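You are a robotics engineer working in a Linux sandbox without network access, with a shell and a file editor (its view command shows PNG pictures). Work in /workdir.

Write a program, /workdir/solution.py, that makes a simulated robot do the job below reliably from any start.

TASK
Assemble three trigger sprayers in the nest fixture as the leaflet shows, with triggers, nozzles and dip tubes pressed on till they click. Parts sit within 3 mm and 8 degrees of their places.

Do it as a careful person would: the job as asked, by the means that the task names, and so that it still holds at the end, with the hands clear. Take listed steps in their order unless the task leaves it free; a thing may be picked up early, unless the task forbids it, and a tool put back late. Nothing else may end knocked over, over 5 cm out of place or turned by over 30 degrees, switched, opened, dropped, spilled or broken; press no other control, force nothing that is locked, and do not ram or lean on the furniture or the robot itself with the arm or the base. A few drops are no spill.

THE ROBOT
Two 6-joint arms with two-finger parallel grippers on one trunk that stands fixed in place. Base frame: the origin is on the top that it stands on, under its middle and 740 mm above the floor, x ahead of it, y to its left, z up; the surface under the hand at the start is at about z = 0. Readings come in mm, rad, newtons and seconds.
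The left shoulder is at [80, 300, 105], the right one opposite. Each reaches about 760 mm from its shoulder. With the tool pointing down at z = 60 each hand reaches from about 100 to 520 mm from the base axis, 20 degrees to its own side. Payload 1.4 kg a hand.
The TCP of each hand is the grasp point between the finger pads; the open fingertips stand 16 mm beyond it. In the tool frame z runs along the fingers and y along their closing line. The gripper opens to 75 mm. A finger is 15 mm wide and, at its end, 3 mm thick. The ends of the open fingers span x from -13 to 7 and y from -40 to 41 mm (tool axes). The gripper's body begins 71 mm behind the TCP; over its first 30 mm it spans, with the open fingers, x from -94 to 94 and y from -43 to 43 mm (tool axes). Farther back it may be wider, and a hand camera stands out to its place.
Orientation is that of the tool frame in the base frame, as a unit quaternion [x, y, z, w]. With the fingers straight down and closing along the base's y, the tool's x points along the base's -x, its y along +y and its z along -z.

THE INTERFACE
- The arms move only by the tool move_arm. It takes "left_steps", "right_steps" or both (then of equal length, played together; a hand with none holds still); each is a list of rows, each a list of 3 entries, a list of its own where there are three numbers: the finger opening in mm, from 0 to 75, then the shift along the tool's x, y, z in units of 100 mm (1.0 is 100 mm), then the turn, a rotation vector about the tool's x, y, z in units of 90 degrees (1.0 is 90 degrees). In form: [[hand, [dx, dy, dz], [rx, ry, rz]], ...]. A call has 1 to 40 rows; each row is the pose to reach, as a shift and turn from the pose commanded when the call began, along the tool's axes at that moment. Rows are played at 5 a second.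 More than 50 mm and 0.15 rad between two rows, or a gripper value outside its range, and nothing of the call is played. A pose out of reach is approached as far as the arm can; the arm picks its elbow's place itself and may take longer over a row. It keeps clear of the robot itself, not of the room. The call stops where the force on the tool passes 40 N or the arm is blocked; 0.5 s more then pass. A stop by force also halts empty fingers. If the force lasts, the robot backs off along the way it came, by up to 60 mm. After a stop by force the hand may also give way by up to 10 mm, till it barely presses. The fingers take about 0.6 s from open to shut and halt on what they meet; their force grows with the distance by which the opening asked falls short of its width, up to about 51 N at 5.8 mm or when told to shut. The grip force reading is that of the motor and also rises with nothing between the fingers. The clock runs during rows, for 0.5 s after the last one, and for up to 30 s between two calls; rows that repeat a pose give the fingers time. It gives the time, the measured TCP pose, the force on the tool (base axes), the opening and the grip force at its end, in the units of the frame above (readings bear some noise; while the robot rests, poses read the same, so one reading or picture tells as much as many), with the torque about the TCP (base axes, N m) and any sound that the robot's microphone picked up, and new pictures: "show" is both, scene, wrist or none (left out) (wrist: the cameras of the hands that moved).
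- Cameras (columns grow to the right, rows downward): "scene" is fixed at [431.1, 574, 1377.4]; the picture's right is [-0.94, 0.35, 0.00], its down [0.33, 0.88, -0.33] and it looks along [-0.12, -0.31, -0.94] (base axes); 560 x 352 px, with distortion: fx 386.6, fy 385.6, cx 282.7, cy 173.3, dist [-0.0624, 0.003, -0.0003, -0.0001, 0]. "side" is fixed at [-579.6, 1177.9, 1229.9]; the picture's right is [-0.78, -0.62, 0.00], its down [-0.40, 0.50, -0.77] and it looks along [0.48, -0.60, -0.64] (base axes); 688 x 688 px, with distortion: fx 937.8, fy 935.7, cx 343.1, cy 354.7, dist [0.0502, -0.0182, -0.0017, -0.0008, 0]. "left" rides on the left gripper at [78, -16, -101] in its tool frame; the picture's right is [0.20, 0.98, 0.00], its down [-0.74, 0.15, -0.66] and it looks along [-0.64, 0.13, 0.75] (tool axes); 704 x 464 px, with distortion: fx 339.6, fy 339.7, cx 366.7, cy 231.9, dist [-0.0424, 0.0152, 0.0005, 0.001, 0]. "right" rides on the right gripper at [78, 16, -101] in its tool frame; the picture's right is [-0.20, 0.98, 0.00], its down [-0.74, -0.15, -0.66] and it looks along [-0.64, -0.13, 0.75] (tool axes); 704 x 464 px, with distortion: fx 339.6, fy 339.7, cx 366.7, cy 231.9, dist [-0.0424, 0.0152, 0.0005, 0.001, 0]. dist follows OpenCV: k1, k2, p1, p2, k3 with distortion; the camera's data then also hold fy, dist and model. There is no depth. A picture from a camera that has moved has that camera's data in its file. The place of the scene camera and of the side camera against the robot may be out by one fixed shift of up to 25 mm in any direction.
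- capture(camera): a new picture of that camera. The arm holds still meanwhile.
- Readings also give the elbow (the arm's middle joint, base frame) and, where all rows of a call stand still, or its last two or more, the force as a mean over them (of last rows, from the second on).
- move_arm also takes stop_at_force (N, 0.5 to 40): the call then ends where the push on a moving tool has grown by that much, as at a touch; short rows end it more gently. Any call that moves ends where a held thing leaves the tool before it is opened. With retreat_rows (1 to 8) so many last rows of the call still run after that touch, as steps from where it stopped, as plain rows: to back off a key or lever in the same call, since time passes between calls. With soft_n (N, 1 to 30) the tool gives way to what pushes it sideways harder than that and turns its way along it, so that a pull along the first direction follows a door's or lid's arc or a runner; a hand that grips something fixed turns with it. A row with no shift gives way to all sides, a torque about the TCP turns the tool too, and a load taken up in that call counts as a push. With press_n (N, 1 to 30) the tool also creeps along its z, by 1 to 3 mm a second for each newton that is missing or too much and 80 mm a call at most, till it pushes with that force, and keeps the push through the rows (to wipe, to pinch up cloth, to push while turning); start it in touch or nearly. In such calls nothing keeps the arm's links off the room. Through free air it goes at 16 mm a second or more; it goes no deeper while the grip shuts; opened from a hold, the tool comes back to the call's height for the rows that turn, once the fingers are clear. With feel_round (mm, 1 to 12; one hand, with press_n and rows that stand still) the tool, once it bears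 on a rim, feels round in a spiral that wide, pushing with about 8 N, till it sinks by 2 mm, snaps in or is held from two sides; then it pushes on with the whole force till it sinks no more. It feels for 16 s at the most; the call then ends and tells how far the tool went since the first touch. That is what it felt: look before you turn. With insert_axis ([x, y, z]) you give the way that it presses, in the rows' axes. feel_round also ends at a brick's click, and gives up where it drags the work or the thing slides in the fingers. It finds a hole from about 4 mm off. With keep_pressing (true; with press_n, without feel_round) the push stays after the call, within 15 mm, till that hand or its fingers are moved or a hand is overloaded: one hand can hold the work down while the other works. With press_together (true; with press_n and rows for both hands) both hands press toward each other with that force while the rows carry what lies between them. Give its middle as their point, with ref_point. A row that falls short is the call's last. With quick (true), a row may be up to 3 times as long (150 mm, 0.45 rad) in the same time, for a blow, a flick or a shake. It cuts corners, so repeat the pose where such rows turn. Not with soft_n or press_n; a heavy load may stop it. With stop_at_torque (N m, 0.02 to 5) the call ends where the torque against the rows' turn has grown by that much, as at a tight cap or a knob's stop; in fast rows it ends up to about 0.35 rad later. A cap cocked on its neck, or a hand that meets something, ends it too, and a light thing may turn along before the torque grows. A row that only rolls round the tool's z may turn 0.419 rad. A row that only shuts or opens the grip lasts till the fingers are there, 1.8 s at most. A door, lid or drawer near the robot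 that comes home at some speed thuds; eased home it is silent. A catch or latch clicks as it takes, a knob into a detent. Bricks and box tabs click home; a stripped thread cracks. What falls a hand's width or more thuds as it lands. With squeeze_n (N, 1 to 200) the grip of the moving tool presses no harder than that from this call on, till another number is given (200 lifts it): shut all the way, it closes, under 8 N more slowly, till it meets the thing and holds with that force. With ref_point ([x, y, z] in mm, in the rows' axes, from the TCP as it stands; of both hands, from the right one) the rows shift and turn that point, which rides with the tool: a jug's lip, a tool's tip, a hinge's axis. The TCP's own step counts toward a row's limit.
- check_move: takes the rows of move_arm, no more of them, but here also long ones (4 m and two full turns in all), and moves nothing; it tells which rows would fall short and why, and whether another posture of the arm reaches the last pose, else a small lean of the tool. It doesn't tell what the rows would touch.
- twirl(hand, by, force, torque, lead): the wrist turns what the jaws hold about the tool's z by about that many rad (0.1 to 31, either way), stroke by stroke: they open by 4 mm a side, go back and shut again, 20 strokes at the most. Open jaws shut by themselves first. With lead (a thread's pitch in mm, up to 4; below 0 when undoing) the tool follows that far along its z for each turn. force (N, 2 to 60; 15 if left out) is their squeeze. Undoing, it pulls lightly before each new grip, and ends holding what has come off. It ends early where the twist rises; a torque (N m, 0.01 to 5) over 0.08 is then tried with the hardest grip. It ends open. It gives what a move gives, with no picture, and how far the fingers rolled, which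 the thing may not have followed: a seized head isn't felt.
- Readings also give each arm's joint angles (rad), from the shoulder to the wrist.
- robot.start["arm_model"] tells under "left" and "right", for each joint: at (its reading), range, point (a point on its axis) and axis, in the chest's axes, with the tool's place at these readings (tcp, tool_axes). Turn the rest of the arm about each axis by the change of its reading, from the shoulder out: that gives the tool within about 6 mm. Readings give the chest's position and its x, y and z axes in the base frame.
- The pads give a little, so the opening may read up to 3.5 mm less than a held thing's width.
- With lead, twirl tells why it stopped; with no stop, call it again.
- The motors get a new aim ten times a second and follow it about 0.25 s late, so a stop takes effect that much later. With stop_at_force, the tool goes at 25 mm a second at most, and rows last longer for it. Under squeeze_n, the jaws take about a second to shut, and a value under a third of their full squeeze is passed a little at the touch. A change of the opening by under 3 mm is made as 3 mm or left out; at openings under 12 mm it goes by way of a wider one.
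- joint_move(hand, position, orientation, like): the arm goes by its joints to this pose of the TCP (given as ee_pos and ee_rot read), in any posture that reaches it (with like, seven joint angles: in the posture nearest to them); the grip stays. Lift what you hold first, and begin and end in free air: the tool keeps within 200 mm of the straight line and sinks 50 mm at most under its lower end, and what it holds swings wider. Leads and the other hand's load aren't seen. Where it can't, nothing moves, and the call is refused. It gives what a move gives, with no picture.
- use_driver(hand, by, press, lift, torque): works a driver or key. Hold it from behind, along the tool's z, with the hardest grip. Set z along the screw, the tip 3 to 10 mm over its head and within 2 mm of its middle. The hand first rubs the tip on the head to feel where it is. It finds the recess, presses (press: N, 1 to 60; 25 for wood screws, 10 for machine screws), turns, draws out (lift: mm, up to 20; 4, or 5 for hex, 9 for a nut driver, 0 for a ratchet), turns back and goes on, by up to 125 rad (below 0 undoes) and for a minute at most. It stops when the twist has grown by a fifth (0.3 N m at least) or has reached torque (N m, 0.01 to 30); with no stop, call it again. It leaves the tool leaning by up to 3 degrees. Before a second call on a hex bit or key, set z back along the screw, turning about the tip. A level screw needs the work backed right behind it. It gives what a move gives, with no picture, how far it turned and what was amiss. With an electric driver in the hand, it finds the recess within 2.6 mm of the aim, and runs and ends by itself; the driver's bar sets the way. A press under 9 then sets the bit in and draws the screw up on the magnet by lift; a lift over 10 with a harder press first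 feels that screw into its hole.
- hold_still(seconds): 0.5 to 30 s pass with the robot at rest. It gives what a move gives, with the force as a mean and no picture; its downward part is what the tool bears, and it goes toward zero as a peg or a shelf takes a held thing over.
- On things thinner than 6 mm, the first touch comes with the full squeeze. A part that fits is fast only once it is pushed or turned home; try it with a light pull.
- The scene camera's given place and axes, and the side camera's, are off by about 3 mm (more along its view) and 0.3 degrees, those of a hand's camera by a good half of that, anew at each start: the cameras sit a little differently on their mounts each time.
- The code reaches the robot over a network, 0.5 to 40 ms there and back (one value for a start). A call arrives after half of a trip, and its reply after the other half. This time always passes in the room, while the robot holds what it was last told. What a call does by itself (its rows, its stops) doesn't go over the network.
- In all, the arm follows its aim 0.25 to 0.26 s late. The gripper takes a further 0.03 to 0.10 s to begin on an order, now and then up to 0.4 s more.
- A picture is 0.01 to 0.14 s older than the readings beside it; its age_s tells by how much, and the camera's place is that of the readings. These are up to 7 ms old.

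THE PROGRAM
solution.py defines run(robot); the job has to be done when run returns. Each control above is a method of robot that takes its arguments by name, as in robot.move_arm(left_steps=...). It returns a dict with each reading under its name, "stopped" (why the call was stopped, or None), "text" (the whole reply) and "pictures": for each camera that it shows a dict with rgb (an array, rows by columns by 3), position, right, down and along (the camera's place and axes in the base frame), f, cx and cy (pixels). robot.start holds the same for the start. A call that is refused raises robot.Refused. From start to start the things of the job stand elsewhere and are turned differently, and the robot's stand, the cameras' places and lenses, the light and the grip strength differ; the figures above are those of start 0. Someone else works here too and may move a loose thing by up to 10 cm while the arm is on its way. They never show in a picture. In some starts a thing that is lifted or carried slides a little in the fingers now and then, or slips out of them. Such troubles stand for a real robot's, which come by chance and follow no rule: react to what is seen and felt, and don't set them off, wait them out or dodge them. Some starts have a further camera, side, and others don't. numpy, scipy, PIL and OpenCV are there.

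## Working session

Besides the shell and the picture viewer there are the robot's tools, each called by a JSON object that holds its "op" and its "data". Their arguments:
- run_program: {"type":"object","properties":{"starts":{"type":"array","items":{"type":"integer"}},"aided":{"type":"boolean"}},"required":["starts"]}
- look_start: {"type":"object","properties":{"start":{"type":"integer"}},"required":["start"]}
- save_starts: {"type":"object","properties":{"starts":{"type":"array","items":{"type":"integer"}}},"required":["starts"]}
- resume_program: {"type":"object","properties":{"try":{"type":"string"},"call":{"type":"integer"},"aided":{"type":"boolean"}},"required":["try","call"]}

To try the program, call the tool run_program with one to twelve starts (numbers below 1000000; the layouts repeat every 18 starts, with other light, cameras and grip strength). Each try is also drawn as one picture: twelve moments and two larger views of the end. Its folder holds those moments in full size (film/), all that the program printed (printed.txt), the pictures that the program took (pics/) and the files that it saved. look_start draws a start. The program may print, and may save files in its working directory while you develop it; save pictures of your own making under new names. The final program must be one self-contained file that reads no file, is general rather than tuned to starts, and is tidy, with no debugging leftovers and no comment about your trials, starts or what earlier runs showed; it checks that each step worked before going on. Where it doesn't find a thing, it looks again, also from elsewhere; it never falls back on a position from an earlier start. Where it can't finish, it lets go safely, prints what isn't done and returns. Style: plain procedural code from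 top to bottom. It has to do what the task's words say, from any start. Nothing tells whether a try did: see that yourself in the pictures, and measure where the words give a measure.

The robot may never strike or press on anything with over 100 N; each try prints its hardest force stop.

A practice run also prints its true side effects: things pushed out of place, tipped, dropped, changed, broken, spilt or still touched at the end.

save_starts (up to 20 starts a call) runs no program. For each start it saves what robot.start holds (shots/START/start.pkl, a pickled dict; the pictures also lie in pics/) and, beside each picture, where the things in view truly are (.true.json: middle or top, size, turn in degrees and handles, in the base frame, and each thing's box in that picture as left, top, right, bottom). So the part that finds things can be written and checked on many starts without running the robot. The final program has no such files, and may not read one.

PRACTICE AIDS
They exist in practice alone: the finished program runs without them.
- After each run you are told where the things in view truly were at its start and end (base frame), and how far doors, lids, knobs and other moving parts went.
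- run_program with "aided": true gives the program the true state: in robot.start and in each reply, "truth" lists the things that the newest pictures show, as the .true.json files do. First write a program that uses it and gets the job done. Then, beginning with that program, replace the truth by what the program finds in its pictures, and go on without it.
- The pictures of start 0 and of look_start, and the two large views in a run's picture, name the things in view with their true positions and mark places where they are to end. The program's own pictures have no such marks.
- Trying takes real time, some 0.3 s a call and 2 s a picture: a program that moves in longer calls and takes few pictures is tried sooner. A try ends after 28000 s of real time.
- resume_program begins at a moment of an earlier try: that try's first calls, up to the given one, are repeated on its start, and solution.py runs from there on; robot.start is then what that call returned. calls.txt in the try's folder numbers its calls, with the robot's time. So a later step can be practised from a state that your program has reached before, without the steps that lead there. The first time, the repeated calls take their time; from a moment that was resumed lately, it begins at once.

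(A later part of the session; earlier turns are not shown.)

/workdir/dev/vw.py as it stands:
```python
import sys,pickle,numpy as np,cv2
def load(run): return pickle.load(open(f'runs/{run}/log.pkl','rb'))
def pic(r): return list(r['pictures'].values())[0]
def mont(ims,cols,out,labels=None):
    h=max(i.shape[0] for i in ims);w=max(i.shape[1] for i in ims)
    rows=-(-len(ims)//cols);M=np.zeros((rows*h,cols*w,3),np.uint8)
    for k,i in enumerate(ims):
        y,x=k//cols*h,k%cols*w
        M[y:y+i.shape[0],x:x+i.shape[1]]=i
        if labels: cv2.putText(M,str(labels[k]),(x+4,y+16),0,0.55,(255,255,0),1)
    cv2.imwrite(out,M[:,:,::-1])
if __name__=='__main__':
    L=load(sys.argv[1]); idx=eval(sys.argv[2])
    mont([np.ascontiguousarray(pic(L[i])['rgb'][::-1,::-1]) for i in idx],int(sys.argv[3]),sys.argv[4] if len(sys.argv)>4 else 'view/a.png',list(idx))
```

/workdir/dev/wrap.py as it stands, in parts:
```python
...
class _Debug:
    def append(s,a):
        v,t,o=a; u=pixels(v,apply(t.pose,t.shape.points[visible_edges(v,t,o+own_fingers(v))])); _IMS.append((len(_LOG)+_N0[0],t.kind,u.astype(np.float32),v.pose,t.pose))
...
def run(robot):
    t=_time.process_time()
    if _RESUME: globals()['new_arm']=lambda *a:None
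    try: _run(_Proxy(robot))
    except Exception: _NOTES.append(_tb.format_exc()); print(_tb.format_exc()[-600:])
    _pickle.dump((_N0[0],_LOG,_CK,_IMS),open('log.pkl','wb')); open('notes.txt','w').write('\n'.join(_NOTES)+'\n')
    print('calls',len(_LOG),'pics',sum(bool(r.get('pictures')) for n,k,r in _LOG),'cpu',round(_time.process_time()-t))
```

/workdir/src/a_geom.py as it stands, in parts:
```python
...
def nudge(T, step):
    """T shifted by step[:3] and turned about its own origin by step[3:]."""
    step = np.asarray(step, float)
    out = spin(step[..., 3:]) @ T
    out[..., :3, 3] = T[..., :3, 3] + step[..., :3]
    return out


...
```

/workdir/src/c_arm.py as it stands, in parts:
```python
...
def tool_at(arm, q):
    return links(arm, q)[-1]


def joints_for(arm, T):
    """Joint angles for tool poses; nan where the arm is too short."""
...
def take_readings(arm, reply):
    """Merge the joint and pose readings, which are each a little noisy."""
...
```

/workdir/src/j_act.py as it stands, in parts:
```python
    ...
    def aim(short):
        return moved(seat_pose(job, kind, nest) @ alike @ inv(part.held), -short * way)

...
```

View /workdir/runs/013_start21/film.png

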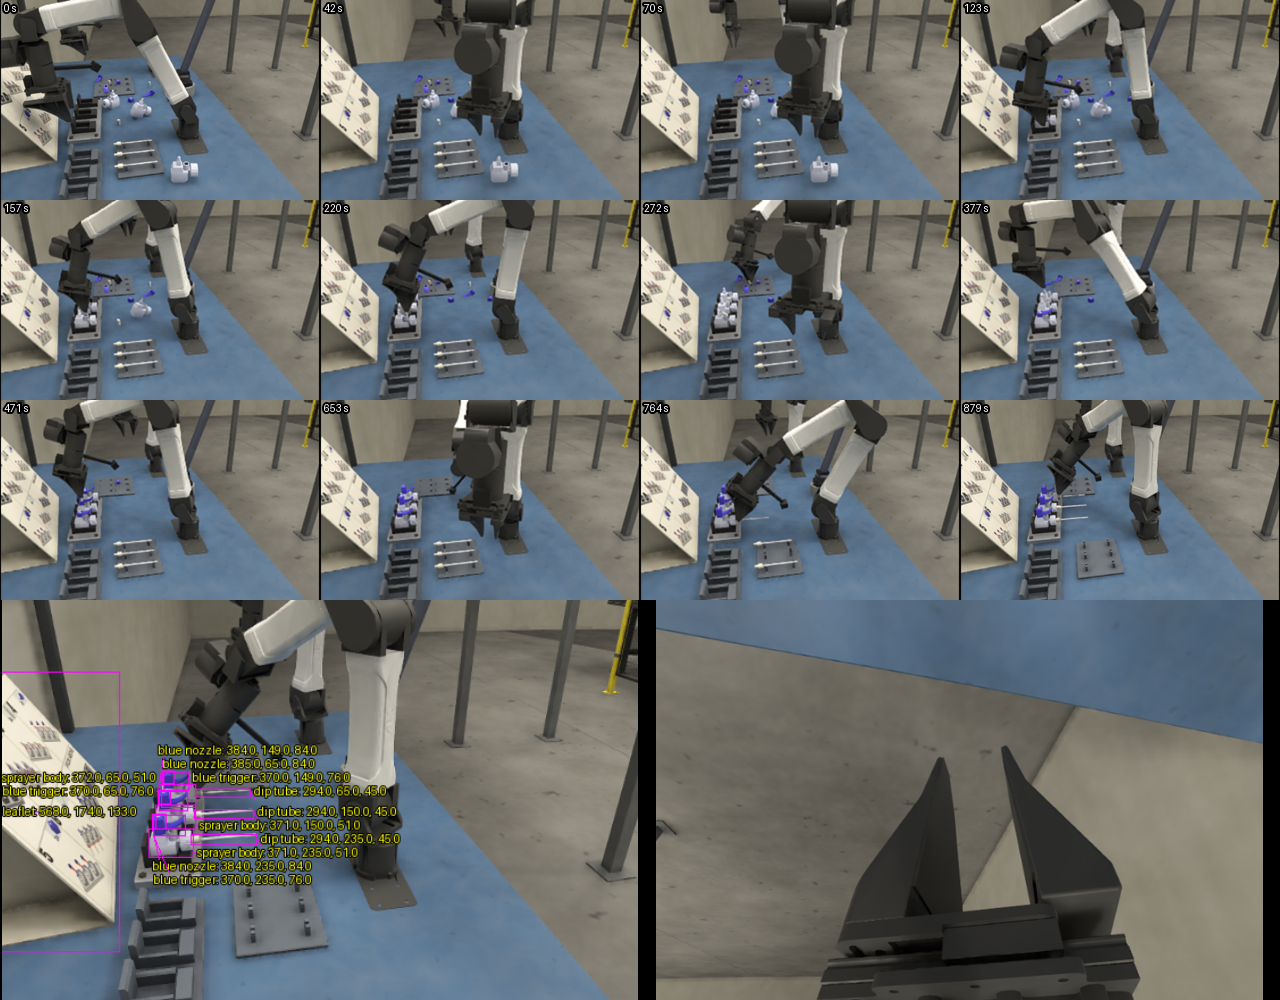

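```bash
cd /workdir && grep -v "settle\|checkpoint\|travel\|refine fixture\|refine body\| body \[\|belief" runs/013_start21/notes.txt | awk '($1>237 && $1<300) || ($1>395&&$1<440) || $1>500' | cut -c1-170 | sed 's/  */ /g' | head -190
```

```text
239 offset [ 0.2 -0.1 26.4 -1.1 0.6 0.3] [3.5 0.2 0. ]
240 in -21.97 [-0.2 -0.5 21.2 -1.2 0.5 0.3] [ 2.7 -0.5 0.7]
241 in -17.58 [ 0.8 -0.6 18.2 -1.2 0.4 0.2] [-0.2 -0. 1. ]
242 in -13.18 [ 0.2 -0. 14.4 -1. 0.5 0.3] [ 4.3 -0.1 7.8]
243 in -8.79 [ 1.2 -0.3 12.3 -1.1 0.3 0.3] [ 3.7 -0.1 10.4]
244 press 8 [ 1.2 0.1 15.8] [ 1.8 -0.3 -3. -0.1 -0.4 -0. ] 0 16.00
245 press 14 [ 5.1 0.3 24.4] [-3.7 2.2 -1.3 0.5 0.8 -0.1] 0 16.00
246 press 20 [ 3. -0.2 27.8] [ 0. 0.5 -1.1 0.1 0.1 0. ] 0 16.00
247 press 26 [ 4.3 0.4 33.1] [-0.3 0.3 -1.5 0.1 0.3 -0. ] 0 16.00
248 pressed [-1.2 2. 10.5 -0.7 0.8 0.3] [1.6 0.4 7.7]
249 refine trigger 0.67 136.09 [ 0.1 0.1 0.3 0.6 -0.2 0.2]
249 held [-1.2 -0.3 -1.7 0.2 -2.6 1.5]
253 refine trigger 0.85 120.84 [ 1.3 -4.9 -7.1 2.1 -3.7 -0.5]
253 result [ 3.8 -0.7 51.2]
253 PLAN trigger [122.2 -11.7 4.7] left 7.10 False
255 refine trigger 0.87 128.31 [ 0.1 0.4 0.5 -0. 0.1 -0.1]
258 refine trigger 0.41 141.97 [-0.7 1.6 -0.4 -0. -0.1 1.9]
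261 grip [ 0.2 0.6 0.1 -1.2 0.2 -1.2] 16.00 16.70
264 refine trigger 0.76 119.74 [-0.2 0.2 0.4 0.5 -0.6 -1. ]
264 held [ 0.2 0.2 -0.4 -0.4 -0.7 1. ]
264 offset [ 1.2 0.7 37.6 1.6 0.3 0.3]
270 refine trigger 0.75 118.89 [-0. -0. -0. -0. 0. 0.2]
270 held [ 0.2 0.2 -0.4 -0.4 -0.6 0.7]
270 offset [ 1.7 -0.5 28.1 -0.1 0. 0. ]
274 offset [-1. 0.6 25.9 0.1 0.4 -0.1] [-1. 0. 0.1]
275 in -21.59 [-0.1 0.2 21. 0.1 0.3 -0. ] [ 1.8 -0.9 0.8]
276 in -17.27 [-0.9 0.3 15.9 0.1 0.4 -0.1] [ 1.5 -1.1 -0.2]
277 in -12.95 [-0.3 0.3 11.6 0. 0.3 -0.1] [ 2. -1.7 0.4]
278 in -8.64 [-0.3 0.5 7.9 -0. 0.2 -0. ] [ 2.9 -2.1 1.1]
279 in -4.32 [-0.2 0. 3. -0. 0.2 -0.1] [ 1.1 -0.6 0.8]
280 in 0.00 [-0.5 -0.3 0.5 -0.1 0.2 -0.1] [ 2.7 -1.1 7.1]
281 press 8 [-0.9 1.2 11.8] [ 0.2 0.1 -1.2 0.1 0.1 -0. ] 0 15.80
282 REPLY None ['heard: snap']
282 press 14 [-0.5 1.2 17.5] [ 0.1 0.1 -1.8 0.2 0.2 0. ] 0 15.80
283 press 20 [ 1.1 0. 25.6] [-1.3 0.9 -2.5 0. 0. -0. ] 0 15.80
284 press 26 [ 1.2 0.2 28.7] [-0.2 0.3 -1.5 0.2 0.1 -0. ] 0 15.80
285 pressed [-0.2 -0.7 -0.4 -0.2 0.1 -0.1] [ 1.8 -0.3 6.9]
286 refine trigger 0.72 96.84 [ 0.2 -0.1 -0.2 -0.5 -0.1 -0.2]
286 held [-0. 0.1 -0.2 0.2 -0.7 0.9]
290 refine trigger 0.71 135.60 [-0.7 -0.2 0.5 1.8 0. 0. ]
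290 result [ 3.5 0.2 47.7]
290 PLAN trigger [ 340.2 -215.5 12.5] left 12.00 False
292 refine trigger 0.93 108.02 [ 1.1 0.7 -0.1 -0. -0.1 -0. ]
295 refine trigger 0.84 113.93 [-1.1 -0.1 0.5 0.1 0.1 -0.2]
396 pressed [ 0.6 -0.1 -0.3 0. -0.1 -0.4] [-0.9 1.1 1.3]
397 refine nozzle 0.80 101.47 [-0.1 -0.1 0.2 -0.3 0.4 -0.5]
397 held [ 0.7 -0.2 -0.5 0.1 1.2 -0.3]
401 refine nozzle 0.80 115.71 [-1.6 -1.7 0.4 1.3 2.2 0.1]
401 result [ 3.6 -0.2 60.4]
401 PLAN nozzle [64.7 56.4 0.4] left 6.27 False
403 refine nozzle 0.73 102.03 [-0.5 -0.8 0.2 0. -0. 0.6]
404 REPLY None ["left hand out of reach, approached as far as the arm can: row 3 (row 3: the arm would meet the robot's body; short by 13.0 mm and 0.0 rad)"]
404 PLAN nozzle [64.2 55.6 0.6] left 12.29 False
406 refine nozzle 0.77 102.21 [-0. 0.4 0.3 0. 0. -0.1]
407 REPLY None ["left hand out of reach, approached as far as the arm can: row 3 (row 3: the arm would meet the robot's body; short by 14.0 mm and 0.0 rad)"]
407 PLAN nozzle [64.2 56. 0.8] left 18.28 False
409 refine nozzle 0.75 102.20 [-0.8 -0.3 0.2 0. 0. -0.1]
410 REPLY None ["left hand out of reach, approached as far as the arm can: row 3 (row 3: the arm would meet the robot's body; short by 13.0 mm and 0.0 rad)"]
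410 PLAN nozzle [63.4 55.8 1.1] right 18.59 True
413 refine nozzle 0.76 102.62 [ 0.3 3.6 0.2 0.1 -0. 0.1]
414 REPLY None ["right hand out of reach, approached as far as the arm can: row 3 (row 3: the arm would meet the robot's body; short by 8.0 mm and 0.0 rad)"]
414 PLAN nozzle [63.7 59.4 1.3] left 23.27 False
417 refine nozzle 0.72 101.79 [ 0. -3.8 0.2 -0. 0. -0.1]
418 REPLY None ["left hand out of reach, approached as far as the arm can: row 3 (row 3: the arm would meet the robot's body; short by 13.0 mm and 0.0 rad)"]
418 PLAN nozzle [63.7 55.6 1.5] left 20.38 True
420 refine nozzle 0.83 88.61 [ 0.7 4. 0. 0.1 -0. -0.5]
420 PLAN nozzle [64.4 59.7 1.5] left 18.96 True
422 refine nozzle 0.80 91.31 [ 0.1 -1.9 0.2 0.1 -0. 0.3]
423 REPLY None ["left hand out of reach, approached as far as the arm can: row 5 (row 5: the arm would meet the robot's body; short by 6.0 mm and 0.017 rad)"]
423 PLAN nozzle [64.5 57.8 1.7] right 20.23 True
426 refine nozzle 0.81 87.44 [ 0. 1.4 0.1 -0.1 0. -0. ]
427 REPLY None ["right hand out of reach, approached as far as the arm can: row 3 (row 3: the arm would meet the robot's body; short by 9.0 mm and 0.0 rad)"]
427 PLAN nozzle [64.5 59.2 1.8] left 22.39 True
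430 refine nozzle 0.85 86.69 [ 0.3 -3.5 0.1 0.1 0. 0.5]
431 REPLY None ["left hand out of reach, approached as far as the arm can: row 2 (row 2: the arm would meet the robot's body; short by 8.0 mm and 0.0 rad)"]
431 PLAN nozzle [64.9 55.7 1.9] right 22.57 True
434 refine nozzle 0.82 98.66 [ 4.2 1.1 -0.3 0. -0. -1.3]
434 PLAN nozzle [69.1 56.7 1.6] right 22.91 True
436 refine nozzle 0.77 104.73 [-7.2 0.2 0.1 -0. 0. 1.1]
436 PLAN nozzle [62. 56.9 1.7] right 23.01 True
438 refine nozzle 0.81 99.47 [ 5.7 0.1 -0.4 0.1 -0. -1. ]
438 PLAN nozzle [67.7 57. 1.3] right 23.01 True
501 refine tube 0.62 64.03 [-0.6 -0.1 0. -0. 0. -0. ]
504 refine tube 0.47 89.19 [-0.7 0. 0.3 -0. -0.1 -0. ]
509 grip [-1. 0.2 -0.7 0.1 -0.2 0.2] 15.70 11.80
511 PLAN tube [287.2 384.9 20.4] left 17.49 False
513 refine tube 0.52 70.51 [ 1.6 0.2 0.1 -0. -0. 0. ]
516 refine tube 0.49 87.91 [ 0.6 -0. -0.4 -0. 0.1 0. ]
521 grip [ 0.4 -0.5 0.1 -0. -0.4 0.4] 10.40 11.80
524 refine tube 0.50 96.22 [-0.9 0.1 -1. -0.1 0.9 0.4]
524 held [ 1.3 0.1 0.1 -0.3 0.9 -0.4]
524 offset [-22.8 -1.2 0.1 -0.9 -1.5 0.4]
526 refine tube 0.47 97.30 [ 0.1 -0. -0.2 0.1 0. -0. ]
526 held [ 1.4 0.1 0.3 -0.3 0.9 -0.3]
526 offset [-10.7 -0.5 -0.2 0.2 -1. -0.1]
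530 offset [-11.8 0.1 -0.2 0.1 -1.1 -0.3] [-1.1 -0.2 -1.6]
531 in -7.84 [-7.6 -0.4 -0.1 0.1 -1.3 -0.3] [-1.8 -0.1 -0.6]
532 in -3.92 [-3.7 -0.9 0.3 0.1 -1.3 -0.3] [-1.8 0.1 -1. ]
533 in 0.00 [-1. -0.5 -0.6 0.1 -1. -0.4] [-5.3 0.4 2. ]
534 press 8 [-5.9 -1. 0.5] [ 1.5 0.7 1.3 -0.1 -0.2 0.2] 0 10.40
535 press 14 [-12.6 1.1 -1.3] [ 1.4 -0.3 1.1 -0. -0.3 0. ] 0 10.40
536 press 20 [-14.9 -0.3 0.2] [ 1.1 0.4 0.8 0.1 -0.3 0.1] 0 10.40
537 press 26 [-20. -0.6 0.2] [ 0.9 -0. 1.2 -0.2 -0.3 0. ] 0 10.40
538 REPLY None ['heard: snap']
538 pressed [-0.4 -0.5 0.4 0.2 -1.1 -0.4] [-0.1 -0.2 0.3]
539 refine tube 0.48 97.32 [-0.2 0. 0. -0.1 0.1 0.1]
539 held [ 1.5 0.1 0.1 -0.3 1. -0.4]
543 refine tube 0.64 80.08 [-0.3 0.6 -0.7 0.1 1.4 0.9]
543 result [-34.3 0.1 30. ]
543 PLAN tube [287.8 433.5 20.7] left 17.94 False
545 refine tube 0.65 63.75 [-0.4 -0.7 -0. -0. 0. -0. ]
548 refine tube 0.52 85.98 [ 0. 0.8 -0.1 -0. 0. 0.1]
553 grip [ 1.3 -1.6 0.2 0.3 -0.1 -0.3] 10.40 11.80
556 refine tube 0.38 98.03 [-0.3 0.1 0.5 -0. -1.1 0.6]
556 held [-0.1 0.1 -0.5 -0.4 -1.1 -0.4]
556 offset [-21.8 0.8 0.2 -0.1 -2.8 0.5]
559 refine tube 0.32 98.42 [-0. -0.1 0. -0. -0. -0.1]
559 held [-0.1 0.1 -0.5 -0.4 -1.1 -0.4]
559 offset [-13. -0.2 0. -0.1 -0.6 0.3]
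560 offset [-11.9 -0.1 0.2 -0.1 -0.3 0.3] [-1.5 0.8 -1.7]
561 in -7.95 [-9.4 -0.5 -0.5 0.1 0.1 0.3] [-3.2 1.2 1.5]
562 in -3.98 [-9. -0. -1. 0.5 0.7 -0.3] [-10.1 2.1 8.5]
563 press 8 [-12.6 0.7 6.9] [ 1.3 0.6 1.1 -0. -0.2 0.2] 0 10.40
564 press 14 [-17.2 1.5 5.7] [ 1. 0.2 0.8 0.1 -0.1 0.1] 0 10.40
565 REPLY None ['heard: snap']
565 press 20 [-18.6 1.4 3.7] [ 7.6 0.3 3.5 -0.2 -1.7 0.9] 0 10.40
566 press 26 [-19. 1.3 -0.6] [ 0.9 0.5 0.9 0.1 -0.3 0.2] 0 10.40
567 pressed [-2.4 0.9 0.9 0.1 -0.6 0.4] [ 0.4 -0.6 0.6]
568 refine tube 0.36 97.32 [ 0. -0.1 0.1 -0. -0.5 -0.2]
568 held [-0.2 -0. -0.6 -0.2 -1.6 -0.3]
572 refine tube 0.62 80.37 [ 1.4 -0.2 -1.3 0.2 2.1 0.6]
572 result [-34.8 0.1 30.1]
572 PLAN tube [289.1 337.7 20.3] left 25.69 True
574 refine tube 0.71 68.48 [ 0.5 -0.2 0. 0. -0. -0.1]
577 refine tube 0.66 90.53 [ 0.1 0.2 -0. -0. 0.1 -0. ]
579 grip [-0.2 0.3 -0.4 -0. 0.2 0.1] 10.40 11.80
584 PLAN tube [170.5 29.1 5.9] left 5.83 False
586 refine tube 0.51 73.47 [-0.5 3.5 0.1 -0.1 -0. 0.4]
589 refine tube 0.60 105.23 [-0.6 -0.6 0.3 -0.1 -0. 0.3]
594 grip [15.7 1.2 -4.3 -0.1 0. -0.7] 0.00 11.80
596 PLAN tube [169.3 32.1 6.3] left 11.82 False
598 refine tube 0.50 71.83 [-0. 1.2 0.1 -0.1 -0. 0.8]
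601 refine tube 0.42 106.36 [-0.4 -1.2 -0.3 -0.1 -0. -0.3]
603 grip [-0.6 0.2 -0.2 0.1 -0.7 -0.1] 10.40 11.80
606 refine tube 0.46 95.15 [ 0.8 0.2 0.7 -0. -0.9 0.3]
606 held [-1.1 0.2 -0. -0.2 -0.9 -0.2]
606 offset [-18.7 -0.9 2.1 -0.6 -0.8 0.1]
608 refine tube 0.44 97.19 [ 0.2 -0.1 -0. 0.1 -0.1 -0.1]
608 held [-1.2 0.1 0.2 -0.2 -1. -0.1]
608 offset [-13.3 0.6 -0.9 0.3 -0.9 -1. ]
612 offset [-11.4 -0.1 0.7 0.5 -0.8 -1.2] [ 0. -0.9 -1.1]
613 in -7.57 [-7.4 0.1 1.1 0.7 -0.7 -1.3] [-1.4 1.7 -0.3]
614 in -3.78 [-5. 0.7 0.2 1. -0.6 -1.4] [-1.7 1.6 -0.4]
615 in 0.00 [-0.5 0.5 0.7 0.9 -0.5 -1.4] [-1.8 1.7 -0.2]
616 press 8 [-6.8 0.4 0.8] [ 2. 0.3 0.6 -0.2 -0.2 0.2] 0 10.40
617 press 14 [-9.1 -0.1 -0.5] [ 1.6 0.6 0.9 -0.1 -0.2 0.3] 0 10.40
618 REPLY None ['heard: snap']
618 press 20 [-14.5 0.5 -1. ] [ 1.9 0.4 0.9 -0. -0.5 0.3] 0 10.40
619 press 26 [-18.8 -0.3 -0.4] [ 0.9 0.8 0.5 0.1 -0.2 0.2] 0 10.40
620 pressed [ 1.1 0.1 0.7 0.6 -0.7 -1.3] [-0.9 -0.7 0.7]
621 refine tube 0.39 95.13 [-0.3 0.2 -0.1 -0. 0.4 0.4]
621 held [-0.9 0.3 0. -0.4 -0.6 -0.4]
625 refine tube 0.64 81.40 [-1.8 -1. -0.5 -0.6 0.7 1.4]
625 result [-34.3 -0. 30. ]
```

```bash
cd /workdir && grep  "PLAN\|REPLY\|result\|grip" runs/013_start21/notes.txt | awk '($1>=290 && $1<400) || ($1>438&&$1<502)' | cut -c1-120 | sed 's/  */ /g'; cat > dev/joints.py <<'E'
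"""reconstruct commanded and read joints from a log"""
exec(open('dev/off.py').read())
def joint_log(run):
    n0,L,_,_=pickle.load(open(run+'/log.pkl','rb')); out=[]
    arms={n:Record(name=n,side=s,aim=None) for n,s in(('left',1),('right',-1))}
    st=pickle.load(open('shots/%s/start.pkl'%run.split('start')[-1],'rb'))
    for a in arms.values(): take_readings(a,st); a.aim=tool_at(a,a.q)
    for i,(n,k,r) in enumerate(L):
        if n!='move_arm': continue
        a=arms['left' if 'left_steps' in k else 'right']; w,d,t=k[a.name+'_steps'][-1]
        a.aim=a.aim@nudge(np.eye(4),[*np.array(d)*100,*np.array(t)*np.pi/2]); take_readings(a,r)
        out.append((i+1,a.name,joints_for(a,a.aim),a.q,a.force,len(k[a.name+'_steps']),r['t']))
    return out
if __name__=='__main__':
    J=joint_log(sys.argv[1]); lo,hi=eval(sys.argv[2]); np.set_printoptions(precision=1,floatmode='fixed',formatter={'float':'{:6.1f}'.format})
    for p,c in zip(J,J[1:]):
        if lo<=c[0]<=hi: print(c[0],c[5],'dcmd',np.clip((c[2]-p[2])[:4]*1e3,-999,999),'dq',np.clip((c[3]-p[3])*1e3,-999,999),'lag',(c[2]-c[3])*1e3)
E
```

```text
290 result [ 3.5 0.2 47.7]
290 PLAN trigger [ 340.2 -215.5 12.5] left 12.00 False
300 grip [-0.7 -0.2 -1.4 -0.1 0.1 0.3] 16.00 16.70
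317 REPLY None ['heard: snap']
325 result [ 3.5 0.4 47.7]
325 PLAN nozzle [216.9 37.1 0.2] left 2.12 False
335 grip [ 0.3 0.2 0. -0.2 0.3 0. ] 16.70 17
349 REPLY None ['heard: snap']
358 result [ 3.5 0. 60.2]
358 PLAN nozzle [ 259. -138.8 8.3] right 4.80 False
365 PLAN nozzle [ 259.7 -138.5 8.5] right 5.04 False
367 PLAN nozzle [254.5 -67.9 8. ] left 3.08 False
376 grip [ 0.2 0.4 -0. -0.3 0.2 -0.3] 16.50 17
392 REPLY None ['heard: snap']
448 grip [-0.9 -0.9 -0.7 2. 0. 1. ] 16.20 17
453 PLAN nozzle [120.2 70.3 0. ] left 3.15 False
464 grip [ 1.3 -0.3 -0.2 -0.1 -0.2 -0.4] 16.40 17
479 REPLY None ['heard: snap, snap']
488 result [ 3.6 -0. 61.5]
488 PLAN tube [289.1 385.7 20.4] left 7.43 False
497 grip [ 0.3 0.1 -0. 0.3 -0. 0.5] 15.50 11.80
499 PLAN tube [289.1 433.7 20.4] left 7.78 False
```

{"op": "save_starts", "data": {"starts": [21]}}

```text
shots/21: start.pkl, pics/000_scene.true.json, pics/000_right.true.json, pics/000_left.true.json, pics/000_side.true.json
```

```bash
cd /workdir && wc -l src/*.py dev/*.py && ls runs
```

```text
    91 src/a_geom.py
   205 src/b_models.py
   232 src/c_arm.py
   356 src/d_see.py
   140 src/e_space.py
    73 src/f_find.py
   275 src/g_parts.py
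   109 src/h_survey.py
   170 src/i_plan.py
   237 src/j_act.py
    32 src/k_run.py
    29 dev/dv.py
    44 dev/err.py
    12 dev/exp.py
    17 dev/joints.py
    32 dev/kin.py
    33 dev/lib0.py
    39 dev/lib1.py
    14 dev/lin.py
    52 dev/lin2.py
    39 dev/mfing.py
    29 dev/mfix.py
    31 dev/mock.py
    10 dev/mont.py
    78 dev/mparts.py
    47 dev/mstat.py
    89 dev/off.py
    12 dev/overview.py
    42 dev/pfit.py
    35 dev/rough.py
    19 dev/t.py
    17 dev/t2.py
    19 dev/t3.py
    14 dev/t4.py
    17 dev/t5.py
    26 dev/t6.py
   118 dev/vis.py
    14 dev/vw.py
    36 dev/wrap.py
  2884 total
002_start1
003_start0
004_start0
005_start0
005_start19
006_start0
006_start18
006_start36
007_start18
007_start54
008_start16
008_start8
008_start9
009_start16
009_start8
009_start9
010_start0
010_start18
011_start110
011_start112
011_start113
011_start115
011_start116
011_start117
011_start118
011_start123
011_start124
012_start126
012_start127
012_start129
012_start131
012_start132
012_start137
012_start138
012_start139
012_start140
012_start143
013_start21
```

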